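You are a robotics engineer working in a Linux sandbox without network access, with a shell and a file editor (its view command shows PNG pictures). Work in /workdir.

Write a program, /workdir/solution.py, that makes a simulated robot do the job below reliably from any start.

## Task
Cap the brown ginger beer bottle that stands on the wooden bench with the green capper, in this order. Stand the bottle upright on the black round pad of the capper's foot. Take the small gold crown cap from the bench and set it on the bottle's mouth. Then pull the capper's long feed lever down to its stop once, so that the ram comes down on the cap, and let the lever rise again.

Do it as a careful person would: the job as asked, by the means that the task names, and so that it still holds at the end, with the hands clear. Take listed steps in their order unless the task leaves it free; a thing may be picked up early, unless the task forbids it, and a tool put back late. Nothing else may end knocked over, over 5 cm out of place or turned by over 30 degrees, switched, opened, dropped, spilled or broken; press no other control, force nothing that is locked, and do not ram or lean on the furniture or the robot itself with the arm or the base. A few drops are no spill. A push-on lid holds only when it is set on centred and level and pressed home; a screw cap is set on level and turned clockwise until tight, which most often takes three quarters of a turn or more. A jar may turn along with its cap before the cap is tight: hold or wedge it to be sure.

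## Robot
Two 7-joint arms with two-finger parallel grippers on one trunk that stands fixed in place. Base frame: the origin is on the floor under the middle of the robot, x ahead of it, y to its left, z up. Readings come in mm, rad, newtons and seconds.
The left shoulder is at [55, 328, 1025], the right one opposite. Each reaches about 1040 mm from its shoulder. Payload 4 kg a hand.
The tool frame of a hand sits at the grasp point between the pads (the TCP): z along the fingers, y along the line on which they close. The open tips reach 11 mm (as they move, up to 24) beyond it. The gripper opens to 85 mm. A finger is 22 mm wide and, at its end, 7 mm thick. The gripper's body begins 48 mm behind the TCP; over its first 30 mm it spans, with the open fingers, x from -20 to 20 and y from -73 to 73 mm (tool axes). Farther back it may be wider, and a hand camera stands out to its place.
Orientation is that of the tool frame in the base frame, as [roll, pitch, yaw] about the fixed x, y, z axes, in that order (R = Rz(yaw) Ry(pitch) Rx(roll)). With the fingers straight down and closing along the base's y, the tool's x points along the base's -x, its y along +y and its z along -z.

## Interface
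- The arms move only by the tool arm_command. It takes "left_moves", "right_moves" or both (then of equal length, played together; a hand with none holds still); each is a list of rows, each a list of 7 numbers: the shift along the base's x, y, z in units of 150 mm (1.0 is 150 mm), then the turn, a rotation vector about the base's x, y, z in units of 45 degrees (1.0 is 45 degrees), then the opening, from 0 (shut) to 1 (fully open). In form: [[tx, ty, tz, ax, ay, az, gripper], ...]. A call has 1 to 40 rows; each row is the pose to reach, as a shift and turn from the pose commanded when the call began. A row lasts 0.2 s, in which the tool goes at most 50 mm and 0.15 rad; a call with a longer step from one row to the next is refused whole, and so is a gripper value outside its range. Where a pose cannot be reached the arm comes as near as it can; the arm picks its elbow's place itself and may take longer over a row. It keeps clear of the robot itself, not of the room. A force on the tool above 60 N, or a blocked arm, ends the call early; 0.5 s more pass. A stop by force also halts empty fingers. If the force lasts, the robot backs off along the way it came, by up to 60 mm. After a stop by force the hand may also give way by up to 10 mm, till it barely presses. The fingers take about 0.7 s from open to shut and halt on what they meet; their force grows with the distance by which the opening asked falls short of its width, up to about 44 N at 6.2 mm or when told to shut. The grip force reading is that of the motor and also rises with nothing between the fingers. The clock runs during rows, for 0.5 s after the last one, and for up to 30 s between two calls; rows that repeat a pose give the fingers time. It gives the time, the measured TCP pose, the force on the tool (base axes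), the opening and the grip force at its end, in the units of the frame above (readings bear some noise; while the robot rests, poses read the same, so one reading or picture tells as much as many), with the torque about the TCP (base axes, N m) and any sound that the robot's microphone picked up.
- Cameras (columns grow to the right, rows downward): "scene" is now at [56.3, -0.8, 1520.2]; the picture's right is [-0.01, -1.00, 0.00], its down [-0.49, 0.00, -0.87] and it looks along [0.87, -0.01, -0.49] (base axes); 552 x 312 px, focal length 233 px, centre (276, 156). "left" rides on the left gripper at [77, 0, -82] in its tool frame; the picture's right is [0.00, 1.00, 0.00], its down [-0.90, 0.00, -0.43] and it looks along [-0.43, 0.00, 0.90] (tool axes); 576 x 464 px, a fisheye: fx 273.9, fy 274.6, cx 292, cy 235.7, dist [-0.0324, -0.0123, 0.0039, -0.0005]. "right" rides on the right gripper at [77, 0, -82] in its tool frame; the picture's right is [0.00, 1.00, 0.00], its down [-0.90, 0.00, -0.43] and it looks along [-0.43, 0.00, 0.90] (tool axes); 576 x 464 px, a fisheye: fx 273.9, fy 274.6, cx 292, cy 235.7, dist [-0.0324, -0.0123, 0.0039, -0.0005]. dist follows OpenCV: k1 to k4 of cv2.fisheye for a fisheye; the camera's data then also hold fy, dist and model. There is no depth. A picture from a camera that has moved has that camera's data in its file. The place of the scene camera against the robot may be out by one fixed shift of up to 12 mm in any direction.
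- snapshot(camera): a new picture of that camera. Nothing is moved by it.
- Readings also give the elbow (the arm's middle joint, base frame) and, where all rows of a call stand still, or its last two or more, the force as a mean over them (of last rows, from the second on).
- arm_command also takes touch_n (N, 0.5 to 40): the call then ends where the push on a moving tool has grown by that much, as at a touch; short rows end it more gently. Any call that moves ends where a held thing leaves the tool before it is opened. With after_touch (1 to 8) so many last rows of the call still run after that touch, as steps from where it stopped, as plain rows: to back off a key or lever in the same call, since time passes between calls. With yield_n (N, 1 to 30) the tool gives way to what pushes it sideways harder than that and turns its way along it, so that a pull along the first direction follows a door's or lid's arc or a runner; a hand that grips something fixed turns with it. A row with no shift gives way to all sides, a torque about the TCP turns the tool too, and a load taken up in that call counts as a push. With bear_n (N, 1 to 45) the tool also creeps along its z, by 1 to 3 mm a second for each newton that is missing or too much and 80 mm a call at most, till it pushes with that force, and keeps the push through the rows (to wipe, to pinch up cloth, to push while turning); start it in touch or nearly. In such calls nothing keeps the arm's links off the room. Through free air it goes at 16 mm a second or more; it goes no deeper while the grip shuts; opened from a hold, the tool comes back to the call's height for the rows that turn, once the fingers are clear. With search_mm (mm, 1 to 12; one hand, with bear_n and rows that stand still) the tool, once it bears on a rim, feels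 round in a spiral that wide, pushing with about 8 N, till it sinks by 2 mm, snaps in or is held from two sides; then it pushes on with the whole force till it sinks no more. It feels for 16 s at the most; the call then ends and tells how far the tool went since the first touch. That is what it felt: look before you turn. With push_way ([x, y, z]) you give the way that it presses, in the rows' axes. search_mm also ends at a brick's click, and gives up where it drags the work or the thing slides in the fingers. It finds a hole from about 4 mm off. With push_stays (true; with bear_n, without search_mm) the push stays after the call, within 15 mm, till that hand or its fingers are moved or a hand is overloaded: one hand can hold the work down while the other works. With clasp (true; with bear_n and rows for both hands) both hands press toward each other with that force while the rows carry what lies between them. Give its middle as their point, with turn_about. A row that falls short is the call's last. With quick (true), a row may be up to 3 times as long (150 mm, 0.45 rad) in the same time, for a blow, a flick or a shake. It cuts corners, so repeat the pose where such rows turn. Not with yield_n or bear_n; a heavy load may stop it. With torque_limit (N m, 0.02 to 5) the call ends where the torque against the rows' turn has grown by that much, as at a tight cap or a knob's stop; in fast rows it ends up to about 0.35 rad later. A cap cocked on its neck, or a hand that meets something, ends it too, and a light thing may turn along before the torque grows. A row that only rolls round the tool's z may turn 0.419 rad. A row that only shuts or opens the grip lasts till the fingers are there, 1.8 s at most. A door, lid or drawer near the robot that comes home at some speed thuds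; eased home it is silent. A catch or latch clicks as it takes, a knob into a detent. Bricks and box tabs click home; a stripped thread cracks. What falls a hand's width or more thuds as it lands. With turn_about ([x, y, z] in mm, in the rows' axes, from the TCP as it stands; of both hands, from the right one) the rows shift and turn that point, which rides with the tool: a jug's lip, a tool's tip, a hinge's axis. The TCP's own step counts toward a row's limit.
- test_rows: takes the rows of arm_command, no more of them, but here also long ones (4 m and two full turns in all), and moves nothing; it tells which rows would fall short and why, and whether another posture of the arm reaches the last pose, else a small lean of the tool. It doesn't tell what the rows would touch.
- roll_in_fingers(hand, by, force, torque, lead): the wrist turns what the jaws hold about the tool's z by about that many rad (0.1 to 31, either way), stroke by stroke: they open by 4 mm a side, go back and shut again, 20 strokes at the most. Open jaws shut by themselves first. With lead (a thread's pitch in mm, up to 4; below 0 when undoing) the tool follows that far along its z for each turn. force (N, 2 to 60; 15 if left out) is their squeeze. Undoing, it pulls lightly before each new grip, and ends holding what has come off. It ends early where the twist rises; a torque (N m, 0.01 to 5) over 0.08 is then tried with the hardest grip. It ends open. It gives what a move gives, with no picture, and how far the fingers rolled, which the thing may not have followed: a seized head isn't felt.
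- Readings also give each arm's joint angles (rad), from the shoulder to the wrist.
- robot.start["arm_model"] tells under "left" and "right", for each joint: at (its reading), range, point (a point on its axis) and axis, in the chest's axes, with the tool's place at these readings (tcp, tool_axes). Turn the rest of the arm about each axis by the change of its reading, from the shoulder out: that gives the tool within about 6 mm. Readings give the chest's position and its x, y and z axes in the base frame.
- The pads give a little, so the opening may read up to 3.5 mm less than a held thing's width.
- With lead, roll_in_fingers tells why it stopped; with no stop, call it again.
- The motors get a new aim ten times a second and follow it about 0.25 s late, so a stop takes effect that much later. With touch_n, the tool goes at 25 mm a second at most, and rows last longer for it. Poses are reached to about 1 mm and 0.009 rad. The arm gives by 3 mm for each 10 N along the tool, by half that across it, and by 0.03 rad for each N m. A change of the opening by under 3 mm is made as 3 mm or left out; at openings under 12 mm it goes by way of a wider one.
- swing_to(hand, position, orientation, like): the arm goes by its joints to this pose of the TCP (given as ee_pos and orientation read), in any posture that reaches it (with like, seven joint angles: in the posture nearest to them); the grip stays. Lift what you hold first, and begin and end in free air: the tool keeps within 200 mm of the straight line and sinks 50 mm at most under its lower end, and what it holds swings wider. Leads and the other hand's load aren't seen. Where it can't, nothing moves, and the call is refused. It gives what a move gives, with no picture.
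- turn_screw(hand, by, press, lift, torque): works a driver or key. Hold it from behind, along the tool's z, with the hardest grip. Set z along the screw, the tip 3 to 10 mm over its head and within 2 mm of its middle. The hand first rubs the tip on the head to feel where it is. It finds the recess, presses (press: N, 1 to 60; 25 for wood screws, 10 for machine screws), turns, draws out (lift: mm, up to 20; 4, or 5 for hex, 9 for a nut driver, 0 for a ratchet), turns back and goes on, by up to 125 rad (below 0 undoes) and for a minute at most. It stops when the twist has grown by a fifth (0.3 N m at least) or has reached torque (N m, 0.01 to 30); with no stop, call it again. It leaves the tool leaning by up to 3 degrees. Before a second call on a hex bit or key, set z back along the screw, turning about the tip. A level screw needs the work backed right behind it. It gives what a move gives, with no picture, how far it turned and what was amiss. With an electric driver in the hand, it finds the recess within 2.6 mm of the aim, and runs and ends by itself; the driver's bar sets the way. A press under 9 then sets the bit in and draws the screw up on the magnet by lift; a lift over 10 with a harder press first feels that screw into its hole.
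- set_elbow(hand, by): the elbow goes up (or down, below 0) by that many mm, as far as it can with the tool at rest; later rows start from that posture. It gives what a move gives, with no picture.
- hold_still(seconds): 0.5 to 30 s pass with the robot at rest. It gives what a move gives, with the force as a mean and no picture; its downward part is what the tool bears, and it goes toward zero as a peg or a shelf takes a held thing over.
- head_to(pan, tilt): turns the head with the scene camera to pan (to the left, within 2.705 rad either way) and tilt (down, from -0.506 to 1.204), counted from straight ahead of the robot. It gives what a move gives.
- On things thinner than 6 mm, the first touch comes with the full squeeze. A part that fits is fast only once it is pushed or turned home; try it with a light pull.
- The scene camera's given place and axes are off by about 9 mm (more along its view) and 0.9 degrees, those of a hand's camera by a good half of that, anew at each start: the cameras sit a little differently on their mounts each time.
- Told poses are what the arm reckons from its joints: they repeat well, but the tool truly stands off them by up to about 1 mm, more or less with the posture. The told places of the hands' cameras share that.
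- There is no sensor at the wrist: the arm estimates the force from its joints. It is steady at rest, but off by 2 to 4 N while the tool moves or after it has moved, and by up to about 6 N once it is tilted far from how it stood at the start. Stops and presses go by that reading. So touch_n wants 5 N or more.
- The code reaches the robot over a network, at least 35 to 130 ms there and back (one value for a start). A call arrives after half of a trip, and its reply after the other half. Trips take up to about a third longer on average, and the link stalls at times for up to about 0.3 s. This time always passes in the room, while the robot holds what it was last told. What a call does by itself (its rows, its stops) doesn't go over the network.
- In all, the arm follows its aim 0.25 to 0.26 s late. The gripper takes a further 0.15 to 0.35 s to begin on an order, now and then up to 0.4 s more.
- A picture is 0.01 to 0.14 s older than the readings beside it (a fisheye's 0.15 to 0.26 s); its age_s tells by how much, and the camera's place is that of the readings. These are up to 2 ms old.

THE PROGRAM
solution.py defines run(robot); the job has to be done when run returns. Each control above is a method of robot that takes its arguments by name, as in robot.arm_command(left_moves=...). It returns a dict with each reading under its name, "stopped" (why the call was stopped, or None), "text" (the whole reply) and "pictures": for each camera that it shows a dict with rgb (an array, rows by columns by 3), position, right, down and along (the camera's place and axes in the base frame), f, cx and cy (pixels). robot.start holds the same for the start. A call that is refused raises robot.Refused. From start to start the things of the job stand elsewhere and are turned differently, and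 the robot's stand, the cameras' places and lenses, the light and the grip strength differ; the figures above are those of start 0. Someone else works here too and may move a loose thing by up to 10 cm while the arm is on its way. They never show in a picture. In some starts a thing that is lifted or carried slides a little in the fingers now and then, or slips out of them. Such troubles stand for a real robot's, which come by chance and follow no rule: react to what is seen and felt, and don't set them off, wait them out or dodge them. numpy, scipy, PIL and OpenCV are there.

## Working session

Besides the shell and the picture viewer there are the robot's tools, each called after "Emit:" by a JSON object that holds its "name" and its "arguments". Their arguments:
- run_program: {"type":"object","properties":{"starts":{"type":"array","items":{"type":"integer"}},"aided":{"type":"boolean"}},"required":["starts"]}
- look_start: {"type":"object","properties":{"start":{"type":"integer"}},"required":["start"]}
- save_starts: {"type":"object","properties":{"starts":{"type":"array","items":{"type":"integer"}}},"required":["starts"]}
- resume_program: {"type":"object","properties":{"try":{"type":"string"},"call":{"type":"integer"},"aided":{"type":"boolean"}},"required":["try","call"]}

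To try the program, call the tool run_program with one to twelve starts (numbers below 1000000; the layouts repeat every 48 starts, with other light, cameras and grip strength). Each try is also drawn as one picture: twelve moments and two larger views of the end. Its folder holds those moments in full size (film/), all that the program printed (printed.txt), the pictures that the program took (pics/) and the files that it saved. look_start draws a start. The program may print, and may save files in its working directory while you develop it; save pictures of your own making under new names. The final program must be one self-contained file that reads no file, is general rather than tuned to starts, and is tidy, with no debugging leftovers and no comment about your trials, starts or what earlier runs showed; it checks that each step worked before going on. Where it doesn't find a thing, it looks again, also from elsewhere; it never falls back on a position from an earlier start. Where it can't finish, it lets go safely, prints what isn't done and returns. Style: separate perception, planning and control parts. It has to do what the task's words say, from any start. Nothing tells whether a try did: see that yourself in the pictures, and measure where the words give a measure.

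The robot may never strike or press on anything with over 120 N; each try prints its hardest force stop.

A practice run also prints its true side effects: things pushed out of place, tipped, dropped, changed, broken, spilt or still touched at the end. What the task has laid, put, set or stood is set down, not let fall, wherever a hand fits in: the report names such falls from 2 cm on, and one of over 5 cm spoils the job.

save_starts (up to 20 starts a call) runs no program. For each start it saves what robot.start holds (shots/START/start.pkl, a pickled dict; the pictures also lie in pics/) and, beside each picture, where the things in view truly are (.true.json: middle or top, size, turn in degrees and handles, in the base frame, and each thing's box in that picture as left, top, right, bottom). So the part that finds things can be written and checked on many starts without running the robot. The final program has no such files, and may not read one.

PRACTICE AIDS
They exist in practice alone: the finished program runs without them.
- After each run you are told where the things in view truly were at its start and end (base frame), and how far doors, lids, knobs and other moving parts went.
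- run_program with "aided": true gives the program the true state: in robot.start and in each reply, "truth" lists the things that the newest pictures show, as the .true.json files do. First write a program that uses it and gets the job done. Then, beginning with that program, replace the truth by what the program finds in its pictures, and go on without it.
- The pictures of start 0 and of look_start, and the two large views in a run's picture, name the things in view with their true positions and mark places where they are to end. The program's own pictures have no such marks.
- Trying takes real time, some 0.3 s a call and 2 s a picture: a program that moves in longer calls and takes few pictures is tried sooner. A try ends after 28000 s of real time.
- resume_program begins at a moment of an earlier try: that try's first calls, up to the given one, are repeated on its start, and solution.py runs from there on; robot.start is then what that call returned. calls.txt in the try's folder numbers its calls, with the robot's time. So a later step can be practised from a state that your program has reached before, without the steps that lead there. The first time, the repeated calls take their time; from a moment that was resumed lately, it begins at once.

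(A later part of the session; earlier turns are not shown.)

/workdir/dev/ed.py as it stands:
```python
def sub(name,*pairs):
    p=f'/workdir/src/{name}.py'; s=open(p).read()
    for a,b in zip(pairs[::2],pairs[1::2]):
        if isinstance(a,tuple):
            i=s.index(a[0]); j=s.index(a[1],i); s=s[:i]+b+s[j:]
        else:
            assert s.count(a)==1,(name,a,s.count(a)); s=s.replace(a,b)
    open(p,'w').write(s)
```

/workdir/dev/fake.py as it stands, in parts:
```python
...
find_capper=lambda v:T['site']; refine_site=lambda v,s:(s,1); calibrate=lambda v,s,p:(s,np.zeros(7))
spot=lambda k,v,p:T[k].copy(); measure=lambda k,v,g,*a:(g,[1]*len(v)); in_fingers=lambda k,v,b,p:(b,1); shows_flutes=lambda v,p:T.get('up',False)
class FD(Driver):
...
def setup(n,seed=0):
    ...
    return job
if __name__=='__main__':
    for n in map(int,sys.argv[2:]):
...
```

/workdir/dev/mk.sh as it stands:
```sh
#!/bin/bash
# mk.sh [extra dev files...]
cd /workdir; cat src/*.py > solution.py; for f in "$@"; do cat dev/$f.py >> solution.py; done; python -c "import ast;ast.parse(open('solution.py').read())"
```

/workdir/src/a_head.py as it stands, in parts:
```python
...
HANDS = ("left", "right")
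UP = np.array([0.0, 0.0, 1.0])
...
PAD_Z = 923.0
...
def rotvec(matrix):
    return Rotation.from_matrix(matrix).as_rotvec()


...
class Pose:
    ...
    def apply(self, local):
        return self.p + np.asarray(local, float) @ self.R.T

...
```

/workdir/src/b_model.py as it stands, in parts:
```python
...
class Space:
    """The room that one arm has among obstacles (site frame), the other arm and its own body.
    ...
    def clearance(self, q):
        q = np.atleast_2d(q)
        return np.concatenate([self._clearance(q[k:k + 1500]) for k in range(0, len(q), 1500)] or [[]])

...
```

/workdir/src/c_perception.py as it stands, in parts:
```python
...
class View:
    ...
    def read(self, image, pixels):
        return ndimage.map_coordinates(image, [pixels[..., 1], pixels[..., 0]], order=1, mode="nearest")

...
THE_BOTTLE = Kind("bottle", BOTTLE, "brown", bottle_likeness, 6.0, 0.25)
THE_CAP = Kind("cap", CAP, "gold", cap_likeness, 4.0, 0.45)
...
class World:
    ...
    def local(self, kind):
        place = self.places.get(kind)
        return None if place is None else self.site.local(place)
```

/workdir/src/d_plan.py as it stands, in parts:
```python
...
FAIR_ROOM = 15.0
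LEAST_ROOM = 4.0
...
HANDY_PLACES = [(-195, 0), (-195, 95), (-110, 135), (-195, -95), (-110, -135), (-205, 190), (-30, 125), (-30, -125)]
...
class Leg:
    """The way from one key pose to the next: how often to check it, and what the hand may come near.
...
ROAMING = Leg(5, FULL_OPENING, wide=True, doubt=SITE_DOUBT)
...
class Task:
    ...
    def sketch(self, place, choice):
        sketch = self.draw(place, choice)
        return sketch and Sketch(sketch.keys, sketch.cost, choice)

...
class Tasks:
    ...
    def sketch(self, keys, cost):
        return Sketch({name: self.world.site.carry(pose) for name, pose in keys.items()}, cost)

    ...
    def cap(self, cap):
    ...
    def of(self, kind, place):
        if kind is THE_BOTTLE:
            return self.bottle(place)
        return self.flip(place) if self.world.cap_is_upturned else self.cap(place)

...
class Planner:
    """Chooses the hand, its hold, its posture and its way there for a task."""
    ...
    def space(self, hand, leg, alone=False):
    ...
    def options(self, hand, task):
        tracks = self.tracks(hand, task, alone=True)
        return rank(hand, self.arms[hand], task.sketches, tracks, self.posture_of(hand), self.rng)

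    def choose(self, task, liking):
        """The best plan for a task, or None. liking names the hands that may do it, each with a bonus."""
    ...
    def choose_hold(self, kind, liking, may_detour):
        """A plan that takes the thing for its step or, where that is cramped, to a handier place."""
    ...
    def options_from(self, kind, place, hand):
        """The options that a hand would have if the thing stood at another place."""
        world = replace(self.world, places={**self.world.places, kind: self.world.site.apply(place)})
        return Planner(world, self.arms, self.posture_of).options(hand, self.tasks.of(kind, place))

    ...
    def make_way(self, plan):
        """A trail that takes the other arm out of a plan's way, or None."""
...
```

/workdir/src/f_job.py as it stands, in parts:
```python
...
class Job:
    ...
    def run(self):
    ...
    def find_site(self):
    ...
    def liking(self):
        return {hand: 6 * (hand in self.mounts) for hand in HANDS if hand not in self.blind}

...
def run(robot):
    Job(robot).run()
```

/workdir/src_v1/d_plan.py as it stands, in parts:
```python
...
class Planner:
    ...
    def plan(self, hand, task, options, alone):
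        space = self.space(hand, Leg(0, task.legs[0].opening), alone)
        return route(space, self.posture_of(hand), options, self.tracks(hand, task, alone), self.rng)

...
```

```bash
cd /workdir/dev; ls ../shots | sort -n | xargs; sed -i 's/in_fingers=lambda k,v,b,p:(b,1);/in_fingers=lambda k,v,b,p:(b,1); has_sunk=lambda v,p:False;/' fake.py; (python fake.py 0 $(seq 0 2 35) > /tmp/f0a.txt 2>&1 &); timeout 570 python fake.py 0 $(seq 1 2 35) > /tmp/f0b.txt 2>&1; sleep 5; cat /tmp/f0a.txt /tmp/f0b.txt
```

```text
0 1 2 3 4 5 6 7 8 9 10 11 12 13 14 15 16 17 18 19 20 21 22 23 24 25 26 27 28 29 30 31 32 33 34 35
<string>:1502: UserWarning: Gimbal lock detected. Setting third angle to zero since it is not possible to uniquely determine all angles.
Could not pull the lever yet: 'NoneType' object has no attribute 'legs'
Could not pull the lever yet: 'NoneType' object has no attribute 'legs'
Could not pull the lever yet: 'NoneType' object has no attribute 'legs'
Not done: pull the lever; let the lever rise.
0 [-128.  -87.] [ -64. -204.] Sr58 Br32 Cr27 20s
Could not pull the lever yet: 'NoneType' object has no attribute 'legs'
Could not pull the lever yet: 'NoneType' object has no attribute 'legs'
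Could not pull the lever yet: 'NoneType' object has no attribute 'legs'
Not done: pull the lever; let the lever rise.
2 [-95. 120.] [-174.  -86.] Sr59 Br44 Cr27 27s
Could not stand the bottle on the pad yet: 'NoneType' object has no attribute 'legs'
Could not stand the bottle on the pad yet: 'NoneType' object has no attribute 'legs'
Could not stand the bottle on the pad yet: 'NoneType' object has no attribute 'legs'
Not done: stand the bottle on the pad; set the cap on the bottle; pull the lever; let the lever rise.
4 [-204.  225.] [-240.   78.]  23s
Could not pull the lever yet: 'NoneType' object has no attribute 'legs'
Could not pull the lever yet: 'NoneType' object has no attribute 'legs'
Could not pull the lever yet: 'NoneType' object has no attribute 'legs'
Not done: pull the lever; let the lever rise.
6 [ 3. 76.] [-233. -385.] Sr101 Br46 Cr27 27s
Could not stand the bottle on the pad yet: 'NoneType' object has no attribute 'legs'
Could not stand the bottle on the pad yet: 'NoneType' object has no attribute 'legs'
Could not stand the bottle on the pad yet: 'NoneType' object has no attribute 'legs'
Not done: stand the bottle on the pad; set the cap on the bottle; pull the lever; let the lever rise.
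8 [-128.  220.] [ -62. -235.]  26s
Could not pull the lever yet: 'NoneType' object has no attribute 'legs'
Could not pull the lever yet: 'NoneType' object has no attribute 'legs'
Could not pull the lever yet: 'NoneType' object has no attribute 'legs'
Not done: pull the lever; let the lever rise.
10 [-230.  286.] [-229.   87.] Sl36 Bl27 Cl23 27s
12 [-202.  304.] [-160. -268.] Sr38 Br32 Cr20 Lr44/-60 26s
Could not set the cap on the bottle yet: 'NoneType' object has no attribute 'legs'
Could not set the cap on the bottle yet: 'NoneType' object has no attribute 'legs'
Could not set the cap on the bottle yet: 'NoneType' object has no attribute 'legs'
Not done: set the cap on the bottle; pull the lever; let the lever rise.
14 [-90. 111.] [-233. -183.] Sl32 Bl36 Cl27! 30s
Could not stand the bottle on the pad yet: 'NoneType' object has no attribute 'legs'
Could not stand the bottle on the pad yet: 'NoneType' object has no attribute 'legs'
Could not stand the bottle on the pad yet: 'NoneType' object has no attribute 'legs'
Not done: stand the bottle on the pad; set the cap on the bottle; pull the lever; let the lever rise.
16 [-215.  255.] [-214. -153.]  22s
Could not pull the lever yet: 'NoneType' object has no attribute 'legs'
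Could not pull the lever yet: 'NoneType' object has no attribute 'legs'
Could not pull the lever yet: 'NoneType' object has no attribute 'legs'
Not done: pull the lever; let the lever rise.
18 [-229.   24.] [-145.  -66.] Sr41 Br45 Dslider36 [-110. -135.] Cr27 28s
Could not pull the lever yet: 'NoneType' object has no attribute 'legs'
Could not pull the lever yet: 'NoneType' object has no attribute 'legs'
Could not pull the lever yet: 'NoneType' object has no attribute 'legs'
Not done: pull the lever; let the lever rise.
20 [-176.  196.] [-185.   79.] Sr74 Br34 Cr27 21s
Could not stand the bottle on the pad yet: 'NoneType' object has no attribute 'legs'
Could not set the cap on the bottle yet: 'NoneType' object has no attribute 'legs'
Could not pull the lever yet: 'NoneType' object has no attribute 'legs'
Not done: pull the lever; let the lever rise.
22 [-210.  120.] [-204.    1.] Sl35! Sl34! Sl34 Bl33 Cl23 22s
Could not stand the bottle on the pad yet: 'NoneType' object has no attribute 'legs'
Could not stand the bottle on the pad yet: 'NoneType' object has no attribute 'legs'
Could not stand the bottle on the pad yet: 'NoneType' object has no attribute 'legs'
Not done: stand the bottle on the pad; set the cap on the bottle; pull the lever; let the lever rise.
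24 [-23. 255.] [ -16. -186.]  13s
Could not set the cap on the bottle yet: 'NoneType' object has no attribute 'legs'
Could not pull the lever yet: 'NoneType' object has no attribute 'legs'
Could not pull the lever yet: 'NoneType' object has no attribute 'legs'
Not done: pull the lever; let the lever rise.
26 [-102.  141.] [   8. -168.] Sr52 Br46 Cr27 30s
Could not stand the bottle on the pad yet: 'NoneType' object has no attribute 'legs'
Could not pull the lever yet: 'NoneType' object has no attribute 'legs'
Could not pull the lever yet: 'NoneType' object has no attribute 'legs'
Not done: pull the lever; let the lever rise.
28 [-215.  286.] [  6. 110.] Sr62 Br31 Cr27 30s
Could not pull the lever yet: 'NoneType' object has no attribute 'legs'
Could not pull the lever yet: 'NoneType' object has no attribute 'legs'
Could not pull the lever yet: 'NoneType' object has no attribute 'legs'
Not done: pull the lever; let the lever rise.
30 [-223.   29.] [-204. -103.] Sr46 Br37 Cr27 23s
Could not set the cap on the bottle yet: 'NoneType' object has no attribute 'legs'
Could not set the cap on the bottle yet: 'NoneType' object has no attribute 'legs'
Could not set the cap on the bottle yet: 'NoneType' object has no attribute 'legs'
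Not done: set the cap on the bottle; pull the lever; let the lever rise.
32 [-235.   57.] [-111.   77.] Sr41 Br46 23s
Could not pull the lever yet: 'NoneType' object has no attribute 'legs'
Could not pull the lever yet: 'NoneType' object has no attribute 'legs'
Could not pull the lever yet: 'NoneType' object has no attribute 'legs'
Not done: pull the lever; let the lever rise.
34 [ 16. 108.] [-143. -184.] Sr63 Br45 Cr27 24s
Could not set the cap on the bottle yet: 'NoneType' object has no attribute 'legs'
Could not set the cap on the bottle yet: 'NoneType' object has no attribute 'legs'
Could not set the cap on the bottle yet: 'NoneType' object has no attribute 'legs'
Not done: set the cap on the bottle; pull the lever; let the lever rise.
1 [-179.  271.] [ -28. -188.] Sr48 Br18 Dslider44 [-110. -135.] 25s
<string>:1502: UserWarning: Gimbal lock detected. Setting third angle to zero since it is not possible to uniquely determine all angles.
Could not pull the lever yet: 'NoneType' object has no attribute 'legs'
Could not pull the lever yet: 'NoneType' object has no attribute 'legs'
Could not pull the lever yet: 'NoneType' object has no attribute 'legs'
Not done: pull the lever; let the lever rise.
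3 [-176.  121.] [-175. -205.] Sr39 Br33 Cr27 24s
Could not pull the lever yet: 'NoneType' object has no attribute 'legs'
Could not pull the lever yet: 'NoneType' object has no attribute 'legs'
Could not pull the lever yet: 'NoneType' object has no attribute 'legs'
Not done: pull the lever; let the lever rise.
5 [-174.  105.] [-238.   -3.] Sr40 Br33 Cr27 25s
Could not pull the lever yet: 'NoneType' object has no attribute 'legs'
Could not pull the lever yet: 'NoneType' object has no attribute 'legs'
Could not pull the lever yet: 'NoneType' object has no attribute 'legs'
Not done: pull the lever; let the lever rise.
7 [-195.   83.] [ -95. -210.] Sr41 Br46 Cr27 26s
Could not stand the bottle on the pad yet: 'NoneType' object has no attribute 'legs'
Could not pull the lever yet: 'NoneType' object has no attribute 'legs'
Could not pull the lever yet: 'NoneType' object has no attribute 'legs'
Not done: pull the lever; let the lever rise.
9 [-123.  171.] [  10. -191.] Sr62 Br23 Cr27 29s
Could not stand the bottle on the pad yet: 'NoneType' object has no attribute 'legs'
Could not stand the bottle on the pad yet: 'NoneType' object has no attribute 'legs'
Could not set the cap on the bottle yet: 'NoneType' object has no attribute 'legs'
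Not done: set the cap on the bottle; pull the lever; let the lever rise.
11 [  1. 243.] [-160. -239.] Sr74 Br31 Dslider53 [-110. -135.] 32s
Could not pull the lever yet: 'NoneType' object has no attribute 'legs'
Could not pull the lever yet: 'NoneType' object has no attribute 'legs'
Could not pull the lever yet: 'NoneType' object has no attribute 'legs'
Not done: pull the lever; let the lever rise.
13 [-177.  209.] [-185. -228.] Sr63 Br35 Cr20 33s
Could not pull the lever yet: 'NoneType' object has no attribute 'legs'
Could not pull the lever yet: 'NoneType' object has no attribute 'legs'
Could not pull the lever yet: 'NoneType' object has no attribute 'legs'
Not done: pull the lever; let the lever rise.
15 [-42. 170.] [-103. -176.] Sr60 Br46 Cr27 28s
Could not stand the bottle on the pad yet: 'NoneType' object has no attribute 'legs'
Could not stand the bottle on the pad yet: 'NoneType' object has no attribute 'legs'
Could not stand the bottle on the pad yet: 'NoneType' object has no attribute 'legs'
Not done: stand the bottle on the pad; set the cap on the bottle; pull the lever; let the lever rise.
17 [-125.  179.] [-219.    0.]  20s
Could not stand the bottle on the pad yet: 'NoneType' object has no attribute 'legs'
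Could not stand the bottle on the pad yet: 'NoneType' object has no attribute 'legs'
Could not stand the bottle on the pad yet: 'NoneType' object has no attribute 'legs'
Not done: stand the bottle on the pad; set the cap on the bottle; pull the lever; let the lever rise.
19 [-185.  211.] [  15. -163.]  22s
Could not stand the bottle on the pad yet: 'NoneType' object has no attribute 'legs'
Could not stand the bottle on the pad yet: 'NoneType' object has no attribute 'legs'
Could not stand the bottle on the pad yet: 'NoneType' object has no attribute 'legs'
Not done: stand the bottle on the pad; set the cap on the bottle; pull the lever; let the lever rise.
21 [ -9. 184.] [-152.   28.]  19s
Could not stand the bottle on the pad yet: 'NoneType' object has no attribute 'legs'
Could not stand the bottle on the pad yet: 'NoneType' object has no attribute 'legs'
Could not stand the bottle on the pad yet: 'NoneType' object has no attribute 'legs'
Not done: stand the bottle on the pad; set the cap on the bottle; pull the lever; let the lever rise.
23 [-177.  202.] [-214.  -18.]  20s
Could not pull the lever yet: 'NoneType' object has no attribute 'legs'
Could not pull the lever yet: 'NoneType' object has no attribute 'legs'
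Could not pull the lever yet: 'NoneType' object has no attribute 'legs'
Not done: pull the lever; let the lever rise.
25 [-188.  140.] [-113. -253.] Sr44 Br33 Cr24 24s
Could not pull the lever yet: 'NoneType' object has no attribute 'legs'
Could not pull the lever yet: 'NoneType' object has no attribute 'legs'
Could not pull the lever yet: 'NoneType' object has no attribute 'legs'
Not done: pull the lever; let the lever rise.
27 [-182.  267.] [-237. -260.] Sr65 Br45 Cr27 24s
Could not pull the lever yet: 'NoneType' object has no attribute 'legs'
Could not pull the lever yet: 'NoneType' object has no attribute 'legs'
Could not pull the lever yet: 'NoneType' object has no attribute 'legs'
Not done: pull the lever; let the lever rise.
29 [-65. 157.] [ 25. -67.] Sr61 Br32 Dslider13 [ -30. -125.] Cr27 31s
Could not stand the bottle on the pad yet: 'NoneType' object has no attribute 'legs'
Could not stand the bottle on the pad yet: 'NoneType' object has no attribute 'legs'
Could not stand the bottle on the pad yet: 'NoneType' object has no attribute 'legs'
Not done: stand the bottle on the pad; set the cap on the bottle; pull the lever; let the lever rise.
31 [-178.  164.] [-202. -235.]  22s
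33 [-46. 122.] [ -21. -259.] Sl45 Bl46 Dslidel14 [ -30. -125.] Cl27 Ll42/-75 15s
Could not stand the bottle on the pad yet: 'NoneType' object has no attribute 'legs'
Could not stand the bottle on the pad yet: 'NoneType' object has no attribute 'legs'
Could not stand the bottle on the pad yet: 'NoneType' object has no attribute 'legs'
Not done: stand the bottle on the pad; set the cap on the bottle; pull the lever; let the lever rise.
35 [-119.  218.] [-194.   46.]  21s
```

```bash
cd /workdir; cat > /tmp/e.py <<'E'
import sys; sys.path.insert(0,'/workdir/dev')
from ed import sub
sub('d_plan','''                plan.task, plan.aside = task, self.make_way(plan) if alone else None
''','''                plan.task = task
                plan.aside = self.make_way(plan) if alone else None
''')
E
python /tmp/e.py; dev/mk.sh spy; cd dev;  (python -W ignore fake.py 0 $(seq 0 2 35) > /tmp/f0a.txt 2>&1 &); timeout 570 python -W ignore fake.py 0 $(seq 1 2 35) > /tmp/f0b.txt 2>&1; sleep 5; cat /tmp/f0a.txt /tmp/f0b.txt | cut -c1-170 | head -60
```

```text
0 [-128.  -87.] [ -64. -204.] Sr58 Br32 Cr27 Ll50/-90a 14s
2 [-95. 120.] [-174.  -86.] Sr59 Br44 Cr27 Ll50/-90a 13s
4 [-204.  225.] [-240.   78.] Sr61 Br46a Cr27 Ll43/-90a 20s
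6 [ 3. 76.] [-233. -385.] Sr101 Br46 Cr27 Ll50/-90a 15s
8 [-128.  220.] [ -62. -235.] Sl33 Bl42 Cl22 Ll36/-75 20s
10 [-230.  286.] [-229.   87.] Sl36 Bl27 Cl23 Lr45/-60a 15s
12 [-202.  304.] [-160. -268.] Sr38 Br32 Cr20 Lr44/-60 28s
14 [-90. 111.] [-233. -183.] Sl32 Bl36 Cl27a Ll52/-75 16s
16 [-215.  255.] [-214. -153.] Sr39 Br46a Cr27 Ll41/-90a 18s
18 [-229.   24.] [-145.  -66.] Sr41 Br45 Dslider36 [-110. -135.] Cr27 Ll52/-75a 17s
20 [-176.  196.] [-185.   79.] Sr74 Br34 Cr27 Ll50/-90a 20s
22 [-210.  120.] [-204.    1.] Sl35 Bl33 Cl23 Ll50/-45a 17s
24 [-23. 255.] [ -16. -186.] Sr51 Br15a Cr27 Ll34/-90a 64s
26 [-102.  141.] [   8. -168.] Sr52 Br46 Cr22 Ll32/-90a 20s
28 [-215.  286.] [  6. 110.] Sr60 Br31 Cr27 Ll50/-90a 20s
30 [-223.   29.] [-204. -103.] Sr46 Br37 Cr27 Ll50/-90a 16s
32 [-235.   57.] [-111.   77.] Sr41 Br46 Cr22a Ll50/-90a 19s
34 [ 16. 108.] [-143. -184.] Sr63 Br45 Cr27 Ll33/-90a 14s
1 [-179.  271.] [ -28. -188.] Sr48 Br18 Dslider44 [-110. -135.] Sl14 Cl27a Ll40/-60a 38s
3 [-176.  121.] [-175. -205.] Sr39 Br33 Cr27 Ll52/-75a 13s
5 [-174.  105.] [-238.   -3.] Sr40 Br33 Cr27 Ll50/-90a 15s
7 [-195.   83.] [ -95. -210.] Sr41 Br46 Cr27 Ll50/-90a 14s
9 [-123.  171.] [  10. -191.] Sr64 Br24 Cr27 Ll50/-90a 18s
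Could not set the cap on the bottle yet: no hand can get at the cap
Could not set the cap on the bottle yet: no hand can get at the cap
Could not set the cap on the bottle yet: no hand can get at the cap
Not done: set the cap on the bottle; pull the lever; let the lever rise.
11 [  1. 243.] [-160. -239.] Sr51 Br31 Dslider53 [-110. -135.] Dslider55 [ -30. -125.] Vr73 Vr73 Vr73 Vr73 Vr73 Vr73 Vr73 Vr73 Vr73 182s
13 [-177.  209.] [-185. -228.] Sr63 Br35 Cr20 Lr40/0 18s
15 [-42. 170.] [-103. -176.] Sr60 Br46 Cr27 Ll52/-75a 16s
17 [-125.  179.] [-219.    0.] Sr63 Br46a Cr27 Ll50/-90a 22s
19 [-185.  211.] [  15. -163.] Sr60 Br31a Cr26 Ll52/-75a 21s
21 [ -9. 184.] [-152.   28.] Sr61 Br32 Dslider22 [-195.   95.] Sl14a Cl27 Ll40/-60a 39s
23 [-177.  202.] [-214.  -18.] Sr57 Br46a Cr27 Ll50/-90a 18s
25 [-188.  140.] [-113. -253.] Sr44 Br33 Cr24 Ll50/-90a 11s
27 [-182.  267.] [-237. -260.] Sr65 Br45 Cr27 Ll49/-75a 12s
29 [-65. 157.] [ 25. -67.] Sr61 Br32 Dslider13 [ -30. -125.] Cr27 Ll50/-90a 15s
31 [-178.  164.] [-202. -235.] Sr58 Br46a Cr27 Ll40/-90a 19s
33 [-46. 122.] [ -21. -259.] Sl45 Bl46 Dslidel14 [ -30. -125.] Cl27 Ll42/-75 11s
35 [-119.  218.] [-194.   46.] Sr62 Br46a Cr26 Ll52/-75a 18s
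```

```bash
cd /workdir/dev; cat > t_bar.py <<'E'
import sys
sys.argv=[sys.argv[0]]+sys.argv[1:]
exec(open('fake.py').read().split("if __name__")[0])
init=Space.__init__
for n in map(int,sys.argv[1:]):
  for keep in ((0,),(0,1),(0,2),(0,3),(0,1,2,3)):
    def patched(s,*a): init(s,*a); s.barred_to_hand=[s.barred_to_hand[k] for k in keep]
    Space.__init__=patched
    job=setup(n,0); job.world.site=T['site']; job.world.places={k:T[k].copy() for k in (THE_BOTTLE,THE_CAP)}
    out=[]
    for kind in (THE_BOTTLE,THE_CAP):
        if kind is THE_CAP: job.world.places[THE_BOTTLE]=T['site'].apply(PAD_Z*UP)
        for h in HANDS:
            o=job.planner.options(h,job.planner.tasks.of(kind,job.world.local(kind))); out.append(f'{kind.name[0]}{h[0]}:{len(o)}/{max([p.room for p in o],default=0):.0f}')
    print(n,T['site'].p[:2],np.degrees(rotvec(T['site'].R)[2]).round(),keep,*out,flush=True)
E
python -W ignore t_bar.py 11 24 > /tmp/a.txt & python -W ignore t_bar.py 1 21; wait; cat /tmp/a.txt; cat ../runs/023_start107/printed.txt ../runs/020_start107/printed.txt
```

```text
1 [ 590. -330.] 0.0 (0,) bl:13/26 br:39/32 cl:4/20 cr:4/20
1 [ 590. -330.] 0.0 (0, 1) bl:6/26 br:34/32 cl:4/20 cr:4/20
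1 [ 590. -330.] 0.0 (0, 2) bl:13/20 br:39/32 cl:4/20 cr:4/20
1 [ 590. -330.] 0.0 (0, 3) bl:13/26 br:39/32 cl:4/20 cr:4/20
1 [ 590. -330.] 0.0 (0, 1, 2, 3) bl:6/18 br:34/32 cl:4/20 cr:4/20
21 [ 590. -330.] 0.0 (0,) bl:80/48 br:80/46 cl:14/11 cr:0/0
21 [ 590. -330.] 0.0 (0, 1) bl:80/48 br:80/46 cl:14/11 cr:0/0
21 [ 590. -330.] 0.0 (0, 2) bl:80/48 br:80/46 cl:14/11 cr:0/0
21 [ 590. -330.] 0.0 (0, 3) bl:80/48 br:80/46 cl:14/11 cr:0/0
21 [ 590. -330.] 0.0 (0, 1, 2, 3) bl:80/48 br:80/46 cl:14/11 cr:0/0
11 [ 290. -686.] -45.0 (0,) bl:0/0 br:20/32 cl:0/0 cr:7/7
11 [ 290. -686.] -45.0 (0, 1) bl:0/0 br:20/32 cl:0/0 cr:7/7
11 [ 290. -686.] -45.0 (0, 2) bl:0/0 br:20/32 cl:0/0 cr:7/7
11 [ 290. -686.] -45.0 (0, 3) bl:0/0 br:20/32 cl:0/0 cr:7/7
11 [ 290. -686.] -45.0 (0, 1, 2, 3) bl:0/0 br:20/32 cl:0/0 cr:7/7
24 [651. 255.] 45.0 (0,) bl:80/15 br:80/15 cl:54/27 cr:32/27
24 [651. 255.] 45.0 (0, 1) bl:80/15 br:80/15 cl:54/27 cr:32/27
24 [651. 255.] 45.0 (0, 2) bl:80/15 br:80/15 cl:54/27 cr:32/27
24 [651. 255.] 45.0 (0, 3) bl:80/15 br:80/15 cl:54/27 cr:32/27
24 [651. 255.] 45.0 (0, 1, 2, 3) bl:80/15 br:80/15 cl:54/27 cr:32/27
Sr44 Br33 [24]w59.1 [43]stood [-0.3 -0.5] [-1.4 -0. ] Dslider40 Dslider52 Cr23 MOVED[61] cap [-160. -239.  908.] -> [-112. -144.  908.] tilt 0 hand 118 [63]w34.1 [85]capped (array([  1.,   0., 104.]), 0) Lr52 [100]pulled [-75. -20.   0.] a54.9 9@47.4 9@50.4 9@51.8 10@52.7 11@54.4 19@54.6 25@54.7 Vr82 
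[113] All steps were taken, but the capped bottle is not to be seen on the pad. 
 t=254.4
Sr44 Br33 [23]w59.1 [44]stood [ 0.2 -0.1] [-1.4 -0. ] Vr68 Vr67 Vr67 Traceback (most recent call last):
  File "solution.py", line 1968, in run
    try: globals().get('HOOK',lambda job:job.run())(job)
         ~~~~~~~~~~~~~~~~~~~~~~~~~~~~~~~~~~~~~~~~~~^^^^^
  File "solution.py", line 1979, in HOOK
    try: job.flip_cap(job.come_to(THE_CAP))
                      ~~~~~~~~~~~^^^^^^^^^
  File "solution.py", line 1689, in come_to
    raise Setback(f"no hand can get at the {kind.name}")
<run_path>.Setback: no hand can get at the cap
 t=156.0
```

```bash
cd /workdir/dev; cat > t_l11.py <<'E'
import sys
exec(open('fake.py').read().split("if __name__")[0])
n=int(sys.argv[1]); job=setup(n,0); job.steps=job.steps[:2]; job.run(); P=job.planner; print(LOG, 'robot at',T['site'].local([[0,0,0],[55,-328,0],[55,328,0]]))
for place in [job.world.local(THE_CAP)[:2]]+HANDY_PLACES:
    job.world.places[THE_CAP]=T['site'].apply([*place,905]); out=[]
    for rep in range(3):
        t=time.time(); task=P.tasks.cap(job.world.local(THE_CAP)); o=P.options('right',task); p=P.choose(task,{'right':0}) if o else None
        out.append(f'{len(o)}/{max([p.room for p in o],default=0):.0f}>'+(f'{p.room:.0f}{np.degrees(p.sketch.choice[:2])}' if p else '-')+f' {time.time()-t:.0f}s')
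    print(place,*out,sep=' | ',flush=True)
E
python -W ignore t_l11.py 11
```

```text
['Sr51', 'Br31'] robot at [[-690.  280.    0.]
 [-419.   87.    0.]
 [-883.  551.    0.]]
[-160. -239.] | 7/7>7[-105.  -50.] 2s | 10/7>7[-105.  -50.] 2s | 5/7>5[-105.  -50.] 1s
(-195, 0) | 18/23>20[-90. -50.] 2s | 16/20>20[-90. -50.] 1s | 21/23>20[-90. -50.] 2s
(-195, 95) | 41/23>20[-75. -50.] 6s | 32/23>20[-75. -50.] 2s | 39/23>20[-75. -50.] 5s
(-110, 135) | 18/20>20[-60. -50.] 4s | 22/20>20[-45. -50.] 2s | 21/20>20[-60. -50.] 2s
(-195, -95) | 10/20>20[-105.  -50.] 2s | 8/20>20[-105.  -50.] 3s | 10/20>19[-120.  -50.] 3s
(-110, -135) | 12/23>11[-90. -50.] 7s | 10/23>11[-90. -50.] 6s | 13/21>- 5s
(-205, 190) | 45/23>20[-60. -50.] 1s | 46/23>20[-60. -50.] 2s | 44/23>20[-60. -50.] 2s
(-30, 125) | 12/20>20[-45. -50.] 3s | 16/20>18[-45. -50.] 1s | 12/20>20[-45. -50.] 1s
(-30, -125) | 2/23>23[45. 35.] 5s | 3/23>23[30. 35.] 4s | 3/23>- 7s
```

```bash
cd /workdir; cat > /tmp/e.py <<'E'
import sys; sys.path.insert(0,'/workdir/dev')
from ed import sub
sub('d_plan','''    def choose_hold(self, kind, liking, may_detour):
        """A plan that takes the thing for its step or, where that is cramped, to a handier place."""
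''','''    def choose_hold(self, kind, liking, wished_room):
        """A plan that takes the thing for its step or, where that has less room than wished, to a handier place."""
''','''        if room >= FAIR_ROOM or not may_detour:
''','''        if room >= wished_room:
''','''            later = (plan for hand in liking for plan in self.options_from(kind, target, hand)[:1])
            if any(plan.room > max(room + 10, FAIR_ROOM + 3) for plan in later):
''','''            later = self.choose_from(kind, target, liking)
            if later and later.room > max(room + 8, FAIR_ROOM + 2):
''','''    def options_from(self, kind, place, hand):
        """The options that a hand would have if the thing stood at another place."""
''','''    def choose_from(self, kind, place, liking):
        """The plan that there would be if the thing stood at another place."""
''','''self.posture_of).options(hand, self.tasks.of(kind, place))''','''self.posture_of).choose(self.tasks.of(kind, place), liking)''')
sub('f_job','''self.liking(), self.detours[kind] < 2)''','''self.liking(), FAIR_ROOM if self.detours[kind] < 2 else LEAST_ROOM)''')
E
python /tmp/e.py; dev/mk.sh spy; awk 'length>120{print FILENAME":"FNR": "length}' src/*.py; cd dev; python -W ignore fake.py 0 11 18 21 29 33 1 & python -W ignore fake.py 1 11 1 24 21 10 13; wait
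```

```text
11 [ 16. 174.] [-151. -153.] Sr46 Dshiftr51 [-30. 125.] Br18 Cr19 Lr52/-60 24s
11 [  1. 243.] [-160. -239.] Sr51 Br31 Dslider50 [-195.  -95.] Cr20 Lr52/-75 31s
1 [-241.  345.] [-101. -236.] Sr56 Br32 Cr23 Lr52/-60 11s
18 [-229.   24.] [-145.  -66.] Sr41 Br45 Dslider36 [-110. -135.] Cr27 Ll52/-75a 12s
24 [-69. 181.] [ -86. -255.] Sr54 Br32 Cr23a Ll35/-90a 18s
21 [-87. 140.] [-203.   71.] Sl14 Bl33a Cl27 Ll50/-45a 19s
21 [ -9. 184.] [-152.   28.] Sr61 Br32 Dslider22 [-195.   95.] Sl14a Cl27 Ll40/-60a 35s
10 [-191.  248.] [-241.   45.] Sl41 Bl33 Cl23 Lr45/-60a 11s
29 [-65. 157.] [ 25. -67.] Sr61 Br32 Dslider13 [ -30. -125.] Cr27 Ll50/-90a 14s
13 [-134.  216.] [-234. -224.] Sr65 Br31 Cr20 Ll52/-75a 15s
33 [-46. 122.] [ -21. -259.] Sl45 Bl46 Dslidel14 [ -30. -125.] Cl27 Ll42/-75 10s
1 [-179.  271.] [ -28. -188.] Sr48 Br18 Dslider44 [-110. -135.] Sl14 Cl27a Ll40/-60a 35s
```

```bash
cd /workdir/dev; (python -W ignore fake.py 1 $(seq 0 35) > /tmp/f1.txt 2>&1 &); python -W ignore fake.py 2 $(seq 0 35) > /tmp/f2.txt 2>&1; sleep 45; cat /tmp/f1.txt /tmp/f2.txt | grep -E "Could|Not|SHORT|!|[SBCL][lr]([0-9]|1[0-4])[a/ ]|D" | cut -c1-170; wc -l /tmp/f[12].txt
```

```text
Still running in the background as job /tmp/bash_jobs.1000/d2b4e84a06c8 (pid 8879).
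```

```bash
cat /tmp/f1.txt /tmp/f2.txt | grep -E "Could|Not|SHORT|!|[SBCL][lr]([0-9]|1[0-4])[a/ ]|D" | cut -c1-170; wc -l /tmp/f[12].txt
```

```text
Could not set the cap on the bottle yet: no hand can get at the cap
Could not set the cap on the bottle yet: no hand can get at the cap
Could not set the cap on the bottle yet: no hand can get at the cap
Not done: set the cap on the bottle; pull the lever; let the lever rise.
8 [-219.  215.] [ -55. -188.] Sr43 Br33a Cr27! Cr27 Ll52/-75a 17s
11 [ 16. 174.] [-151. -153.] Sr46 Dshiftr51 [-30. 125.] Br18 Cr19 Lr52/-60 27s
16 [-214.  204.] [-167. -239.] Sr54 Br41a! Br33 Cr27! Cr27 Ll50/-90a 20s
18 [-191.  -64.] [ -84. -104.] Sr41 Br46 Cr20 Ll50/-90a! Ll50/-90 14s
20 [-93. 158.] [-239.   69.] Sr97 Br40 Cr27 Ll40/-90a! Ll44/-90 14s
21 [-87. 140.] [-203.   71.] Sl14 Bl33a Cl27 Ll50/-45a 26s
28 [-227.  351.] [-37. 120.] Sr63 Br13 Cr23 Ll50/-90a 100s
31 [-107.  175.] [-172. -269.] Sr63 Br26! Br26 Cr19 Ll50/-90a 18s
15 [ 42. 125.] [ -34. -197.] Sl55 Bl48 Cl27 Ll52/-75! Ll50/-90 11s
16 [-169.  189.] [-253.  -91.] Sr65 Br46a! Br32 Cr27 Ll52/-75a 18s
22 [-227.   60.] [-147.  -60.] Sl35! Sl35 Bl31a Dslidel35 [-195.    0.] Cl27 Ll40/-60 31s
23 [-198.  293.] [-183.   56.] Sr65 Br20 Cr27 Ll35/-90a! Ll52/-75! Ll31/-90 22s
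26 [-173.  103.] [ -18. -262.] Sr40 Br35 Dslider18 [ -37. -133.] Cr27 Ll47/-90a 15s
  40 /tmp/f1.txt
  28 /tmp/f2.txt
  68 total
```

```bash
grep -A1 "Not done" /tmp/f1.txt | cut -c1-250; tail -2 /tmp/f2.txt; cat /tmp/f1.txt /tmp/f2.txt | awk '{t=$NF; sub("s","",t); if (t+0>50) print}' | cut -c1-200; ps aux | grep fake.py | head -3
```

```text
Not done: set the cap on the bottle; pull the lever; let the lever rise.
6 [-23. 116.] [-179. -410.] Sr101 Br46 Vr32 Vr32 Vr32 Vr32 Vr32 Vr32 Vr32 Vr32 Vr32 12s
26 [-173.  103.] [ -18. -262.] Sr40 Br35 Dslider18 [ -37. -133.] Cr27 Ll47/-90a 15s
27 [-229.  319.] [-236. -209.] Sr75 Br46a Cr27 Ll52/-75a 21s
28 [-227.  351.] [-37. 120.] Sr63 Br13 Cr23 Ll50/-90a 100s
agent     9234  0.0  0.0   4320  2656 ?        S    23:23   0:00 grep fake.py
```

```bash
kill 8885; cd /workdir/dev; timeout 200 python -W ignore -c "
import faulthandler,sys; faulthandler.dump_traceback_later(120,exit=True)
sys.argv=['fake.py','2','28']; __name__='x'
exec(open('fake.py').read())
job=setup(28,2); print([T['site'].local(T[k])[:2] for k in(THE_BOTTLE,THE_CAP)],flush=True)
class L(list):
    def append(s,x): print(x,round(time.time()-t0),flush=True)
t0=time.time(); LOG=L(); job.SETBACKS=3; job.run()
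" 2>&1 | head -40
```

```text
[array([-177.,  344.]), array([ 36., 189.])]
Vr29 115
Timeout (0:02:00)!
Thread 0x00007fb97c8af780 (most recent call first):
  File "<string>", line 251 in distance_to
  File "<string>", line 302 in _clearance
  File "<string>", line 297 in clearance
  File "<string>", line 874 in appraise
  File "<string>", line 994 in route
  File "<string>", line 1302 in choose
  File "<string>", line 1316 in choose_hold
  File "<string>", line 1746 in come_to
  File "<string>", line 1881 in fetch
  File "<string>", line 1891 in stand_bottle
  File "<string>", line 1608 in run
  File "<string>", line 8 in <module>
```

```bash
cd /workdir; grep -ho "MOVED[^h]*hand [0-9]*" runs/*/printed.txt | grep -v "tilt [1-9]" | sed 's/  */ /g' | head -30; cd dev; cat > t_dbg.py <<'E'
import sys
exec(open('fake.py').read().split("if __name__")[0])
job=setup(int(sys.argv[2]),int(sys.argv[1])); job.find_site(); P=job.planner; t0=time.time()
kind=THE_BOTTLE
if len(sys.argv)>3: job.steps=job.steps[:2]; job.run(); kind=THE_CAP
_route=route; _mw=Planner.make_way; _opt=Planner.options
def route(*a):
    p=_route(*a); print(' route',p and round(p.room),round(time.time()-t0)); return p
def mw(s,plan):
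    r=_mw(s,plan); print(' make_way',r is not None,round(time.time()-t0)); return r
def opt(s,h,task):
    o=_opt(s,h,task); print('options',h,task.detour,task.place,len(o),round(max([p.room for p in o],default=0))); return o
Planner.make_way=mw; Planner.options=opt
print({h:P.space(h,ROAMING).clearance(P.posture_of(h)) for h in HANDS},{h:P.space(h,Leg(0,85.)).clearance(P.posture_of(h)) for h in HANDS})
print(P.choose_hold(kind,job.liking(),15) is not None)
E
timeout 300 python -W ignore t_dbg.py 2 28 > /tmp/a.txt & timeout 300 python -W ignore t_dbg.py 1 6 c; wait; head -50 /tmp/a.txt
```

```text
MOVED b out bottle [ 2. 1. 1042.] -> [ 3. 2. 1029.] tilt 0 hand 
MOVED l done wn cap [ 2. 2. 1133.] -> [-89840. -18920. -99996.] tilt 0 hand 
MOVED b out bottle [ 1. -1. 1041.] -> [ 0. 0. 1029.] tilt 0 hand 
MOVED l done wn cap [ 1. -1. 1133.] -> [-89840. -18920. -99997.] tilt 0 hand 
MOVED c look wn cap [-185. -228. 908.] -> [-108. -224. 908.] tilt 0 hand 
MOVED[69] cap [ 0. 1. 1133.] -> [-89840. -18920. -99997.] tilt 0 hand 288
MOVED[65] cap [ 0. 0. 1133.] -> [-89840. -18920. -99996.] tilt 0 hand 653
MOVED[56] cap [-160. -239. 908.] -> [-205. -208. 908.] tilt 0 hand 51
MOVED[65] cap [-144. -66. 908.] -> [-112. -127. 908.] tilt 0 hand 106
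MOVED[59] cap [-152. 28. 908.] -> [-156. 33. 908.] tilt 0 hand 150
MOVED[49] cap [ 25. -67. 908.] -> [ -28. -122. 908.] tilt 0 hand 138
MOVED[48] cap [ -21. -259. 908.] -> [ -25. -137. 908.] tilt 0 hand 173
MOVED[51] cap [-145. -66. 908.] -> [-111. -129. 908.] tilt 0 hand 106
MOVED[61] cap [-152. 28. 908.] -> [-189. 87. 908.] tilt 0 hand 151
MOVED[116] bottle [ -2. 1. 1029.] -> [ 8. -5. 1029.] tilt 0 hand 131
MOVED[249] bottle [ 1. -2. 1029.] -> [ -3. 1. 1029.] tilt 0 hand 155
MOVED[221] bottle [ -1. 1. 1029.] -> [ -11. 0. 1029.] tilt 0 hand 158
MOVED[260] bottle [ -11. 0. 1029.] -> [ -18. -1. 1029.] tilt 0 hand 156
MOVED[109] cap [-106. 135. 908.] -> [-224. 137. 908.] tilt 0 hand 167
MOVED[92] cap [-217. -4. 908.] -> [-216. 7. 908.] tilt 0 hand 95
MOVED[148] cap [-217. 131. 908.] -> [-217. 1. 908.] tilt 0 hand 164
MOVED[61] cap [ -28. -188. 908.] -> [-100. -141. 908.] tilt 0 hand 161
MOVED[112] bottle [ -9. -1. 1029.] -> [ -14. 3. 1029.] tilt 0 hand 158
MOVED[61] cap [-160. -239. 908.] -> [-112. -144. 908.] tilt 0 hand 118
MOVED[52] cap [-152. 28. 908.] -> [-192. 94. 908.] tilt 0 hand 149
MOVED[55] cap [ 25. -67. 908.] -> [ -21. -116. 908.] tilt 0 hand 139
MOVED[51] cap [ -21. -259. 908.] -> [ -21. -205. 908.] tilt 0 hand 173
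{'left': array([6.]), 'right': array([55.])} {'left': array([21.]), 'right': array([70.])}
options left None [-179. -410.  905.] 0 0
options right None [-179. -410.  905.] 0 0
False
{'left': array([-16.]), 'right': array([-5.])} {'left': array([24.]), 'right': array([10.])}
options left None [-177.  344.  905.] 30 12
options right None [-177.  344.  905.] 80 46
 route None 4
 route 46 5
 make_way False 5
 route 41 6
 make_way False 6
 route None 6
 route None 7
 route None 8
options left None [-205.  190.  905.] 29 21
options right None [-205.  190.  905.] 80 50
 route None 12
 route 32 13
 make_way True 13
options left shift [-177.  344.  905.] 80 12
options right shift [-177.  344.  905.] 57 54
 route None 16
 route 50 17
 make_way False 17
 route 50 17
 make_way False 17
 route None 19
 route None 21
 route None 23
options left None [-110.  135.  905.] 80 48
options right None [-110.  135.  905.] 80 46
 route 33 25
options left shift [-177.  344.  905.] 80 12
options right shift [-177.  344.  905.] 41 54
 route None 28
 route 40 28
 make_way False 29
 route 36 29
 make_way False 29
 route None 31
 route None 33
 route None 34
options left None [-195.   95.  905.] 78 42
options right None [-195.   95.  905.] 80 50
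 route 43 36
options left shift [-177.  344.  905.] 80 12
options right shift [-177.  344.  905.] 47 57
 route None 39
 route 32 40
 make_way False 40
 route 34 40
 make_way False 40
 route None 42
```

```bash
cd /workdir; ls; ls dev src; wc -l src/*.py; cat dev/mk.sh
```

```text
dev
k0.py
mont.py
pics
runs
shots
solution.py
src
src_v1
start0
tab.py
tab2.py
dev:
chain.py
data.py
diag.py
e1.py
e2.py
e3.py
e4.py
e5.py
e6.py
ed.py
fake.py
fallback_018.py
feas.py
flute.pkl
kin.py
lg.py
mk.sh
prep.py
rel.pkl
sheet.py
sheet2.py
spy.py
t_bar.py
t_cal.py
t_cap.py
t_capped.py
t_close.py
t_dbg.py
t_flute.py
t_flute2.py
t_flute3.py
t_furn.py
t_geo.py
t_geo2.py
t_hand.py
t_insp.py
t_insp2.py
t_l11.py
t_over.py
t_prof.py
t_rel.py
t_riv.py
t_search.py
t_seat.py
t_short.py
t_site.py
t_site2.py
t_site3.py
t_slide.py
t_slide2.py
t_slide3.py
t_slip.py
t_slip2.py
t_spot.py
t_stay.py
t_watch.py
viz.py
x_drop.py
x_flip.py
x_off.py
x_rep.py
x_seat.py
xlib.py
xlib2.py

src:
a_head.py
b_model.py
c_perception.py
d_plan.py
e_control.py
f_job.py
  121 src/a_head.py
  196 src/b_model.py
  441 src/c_perception.py
  639 src/d_plan.py
  175 src/e_control.py
  402 src/f_job.py
 1974 total
#!/bin/bash
# mk.sh [extra dev files...]
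cd /workdir; cat src/*.py > solution.py; for f in "$@"; do cat dev/$f.py >> solution.py; done; python -c "import ast;ast.parse(open('solution.py').read())"
```

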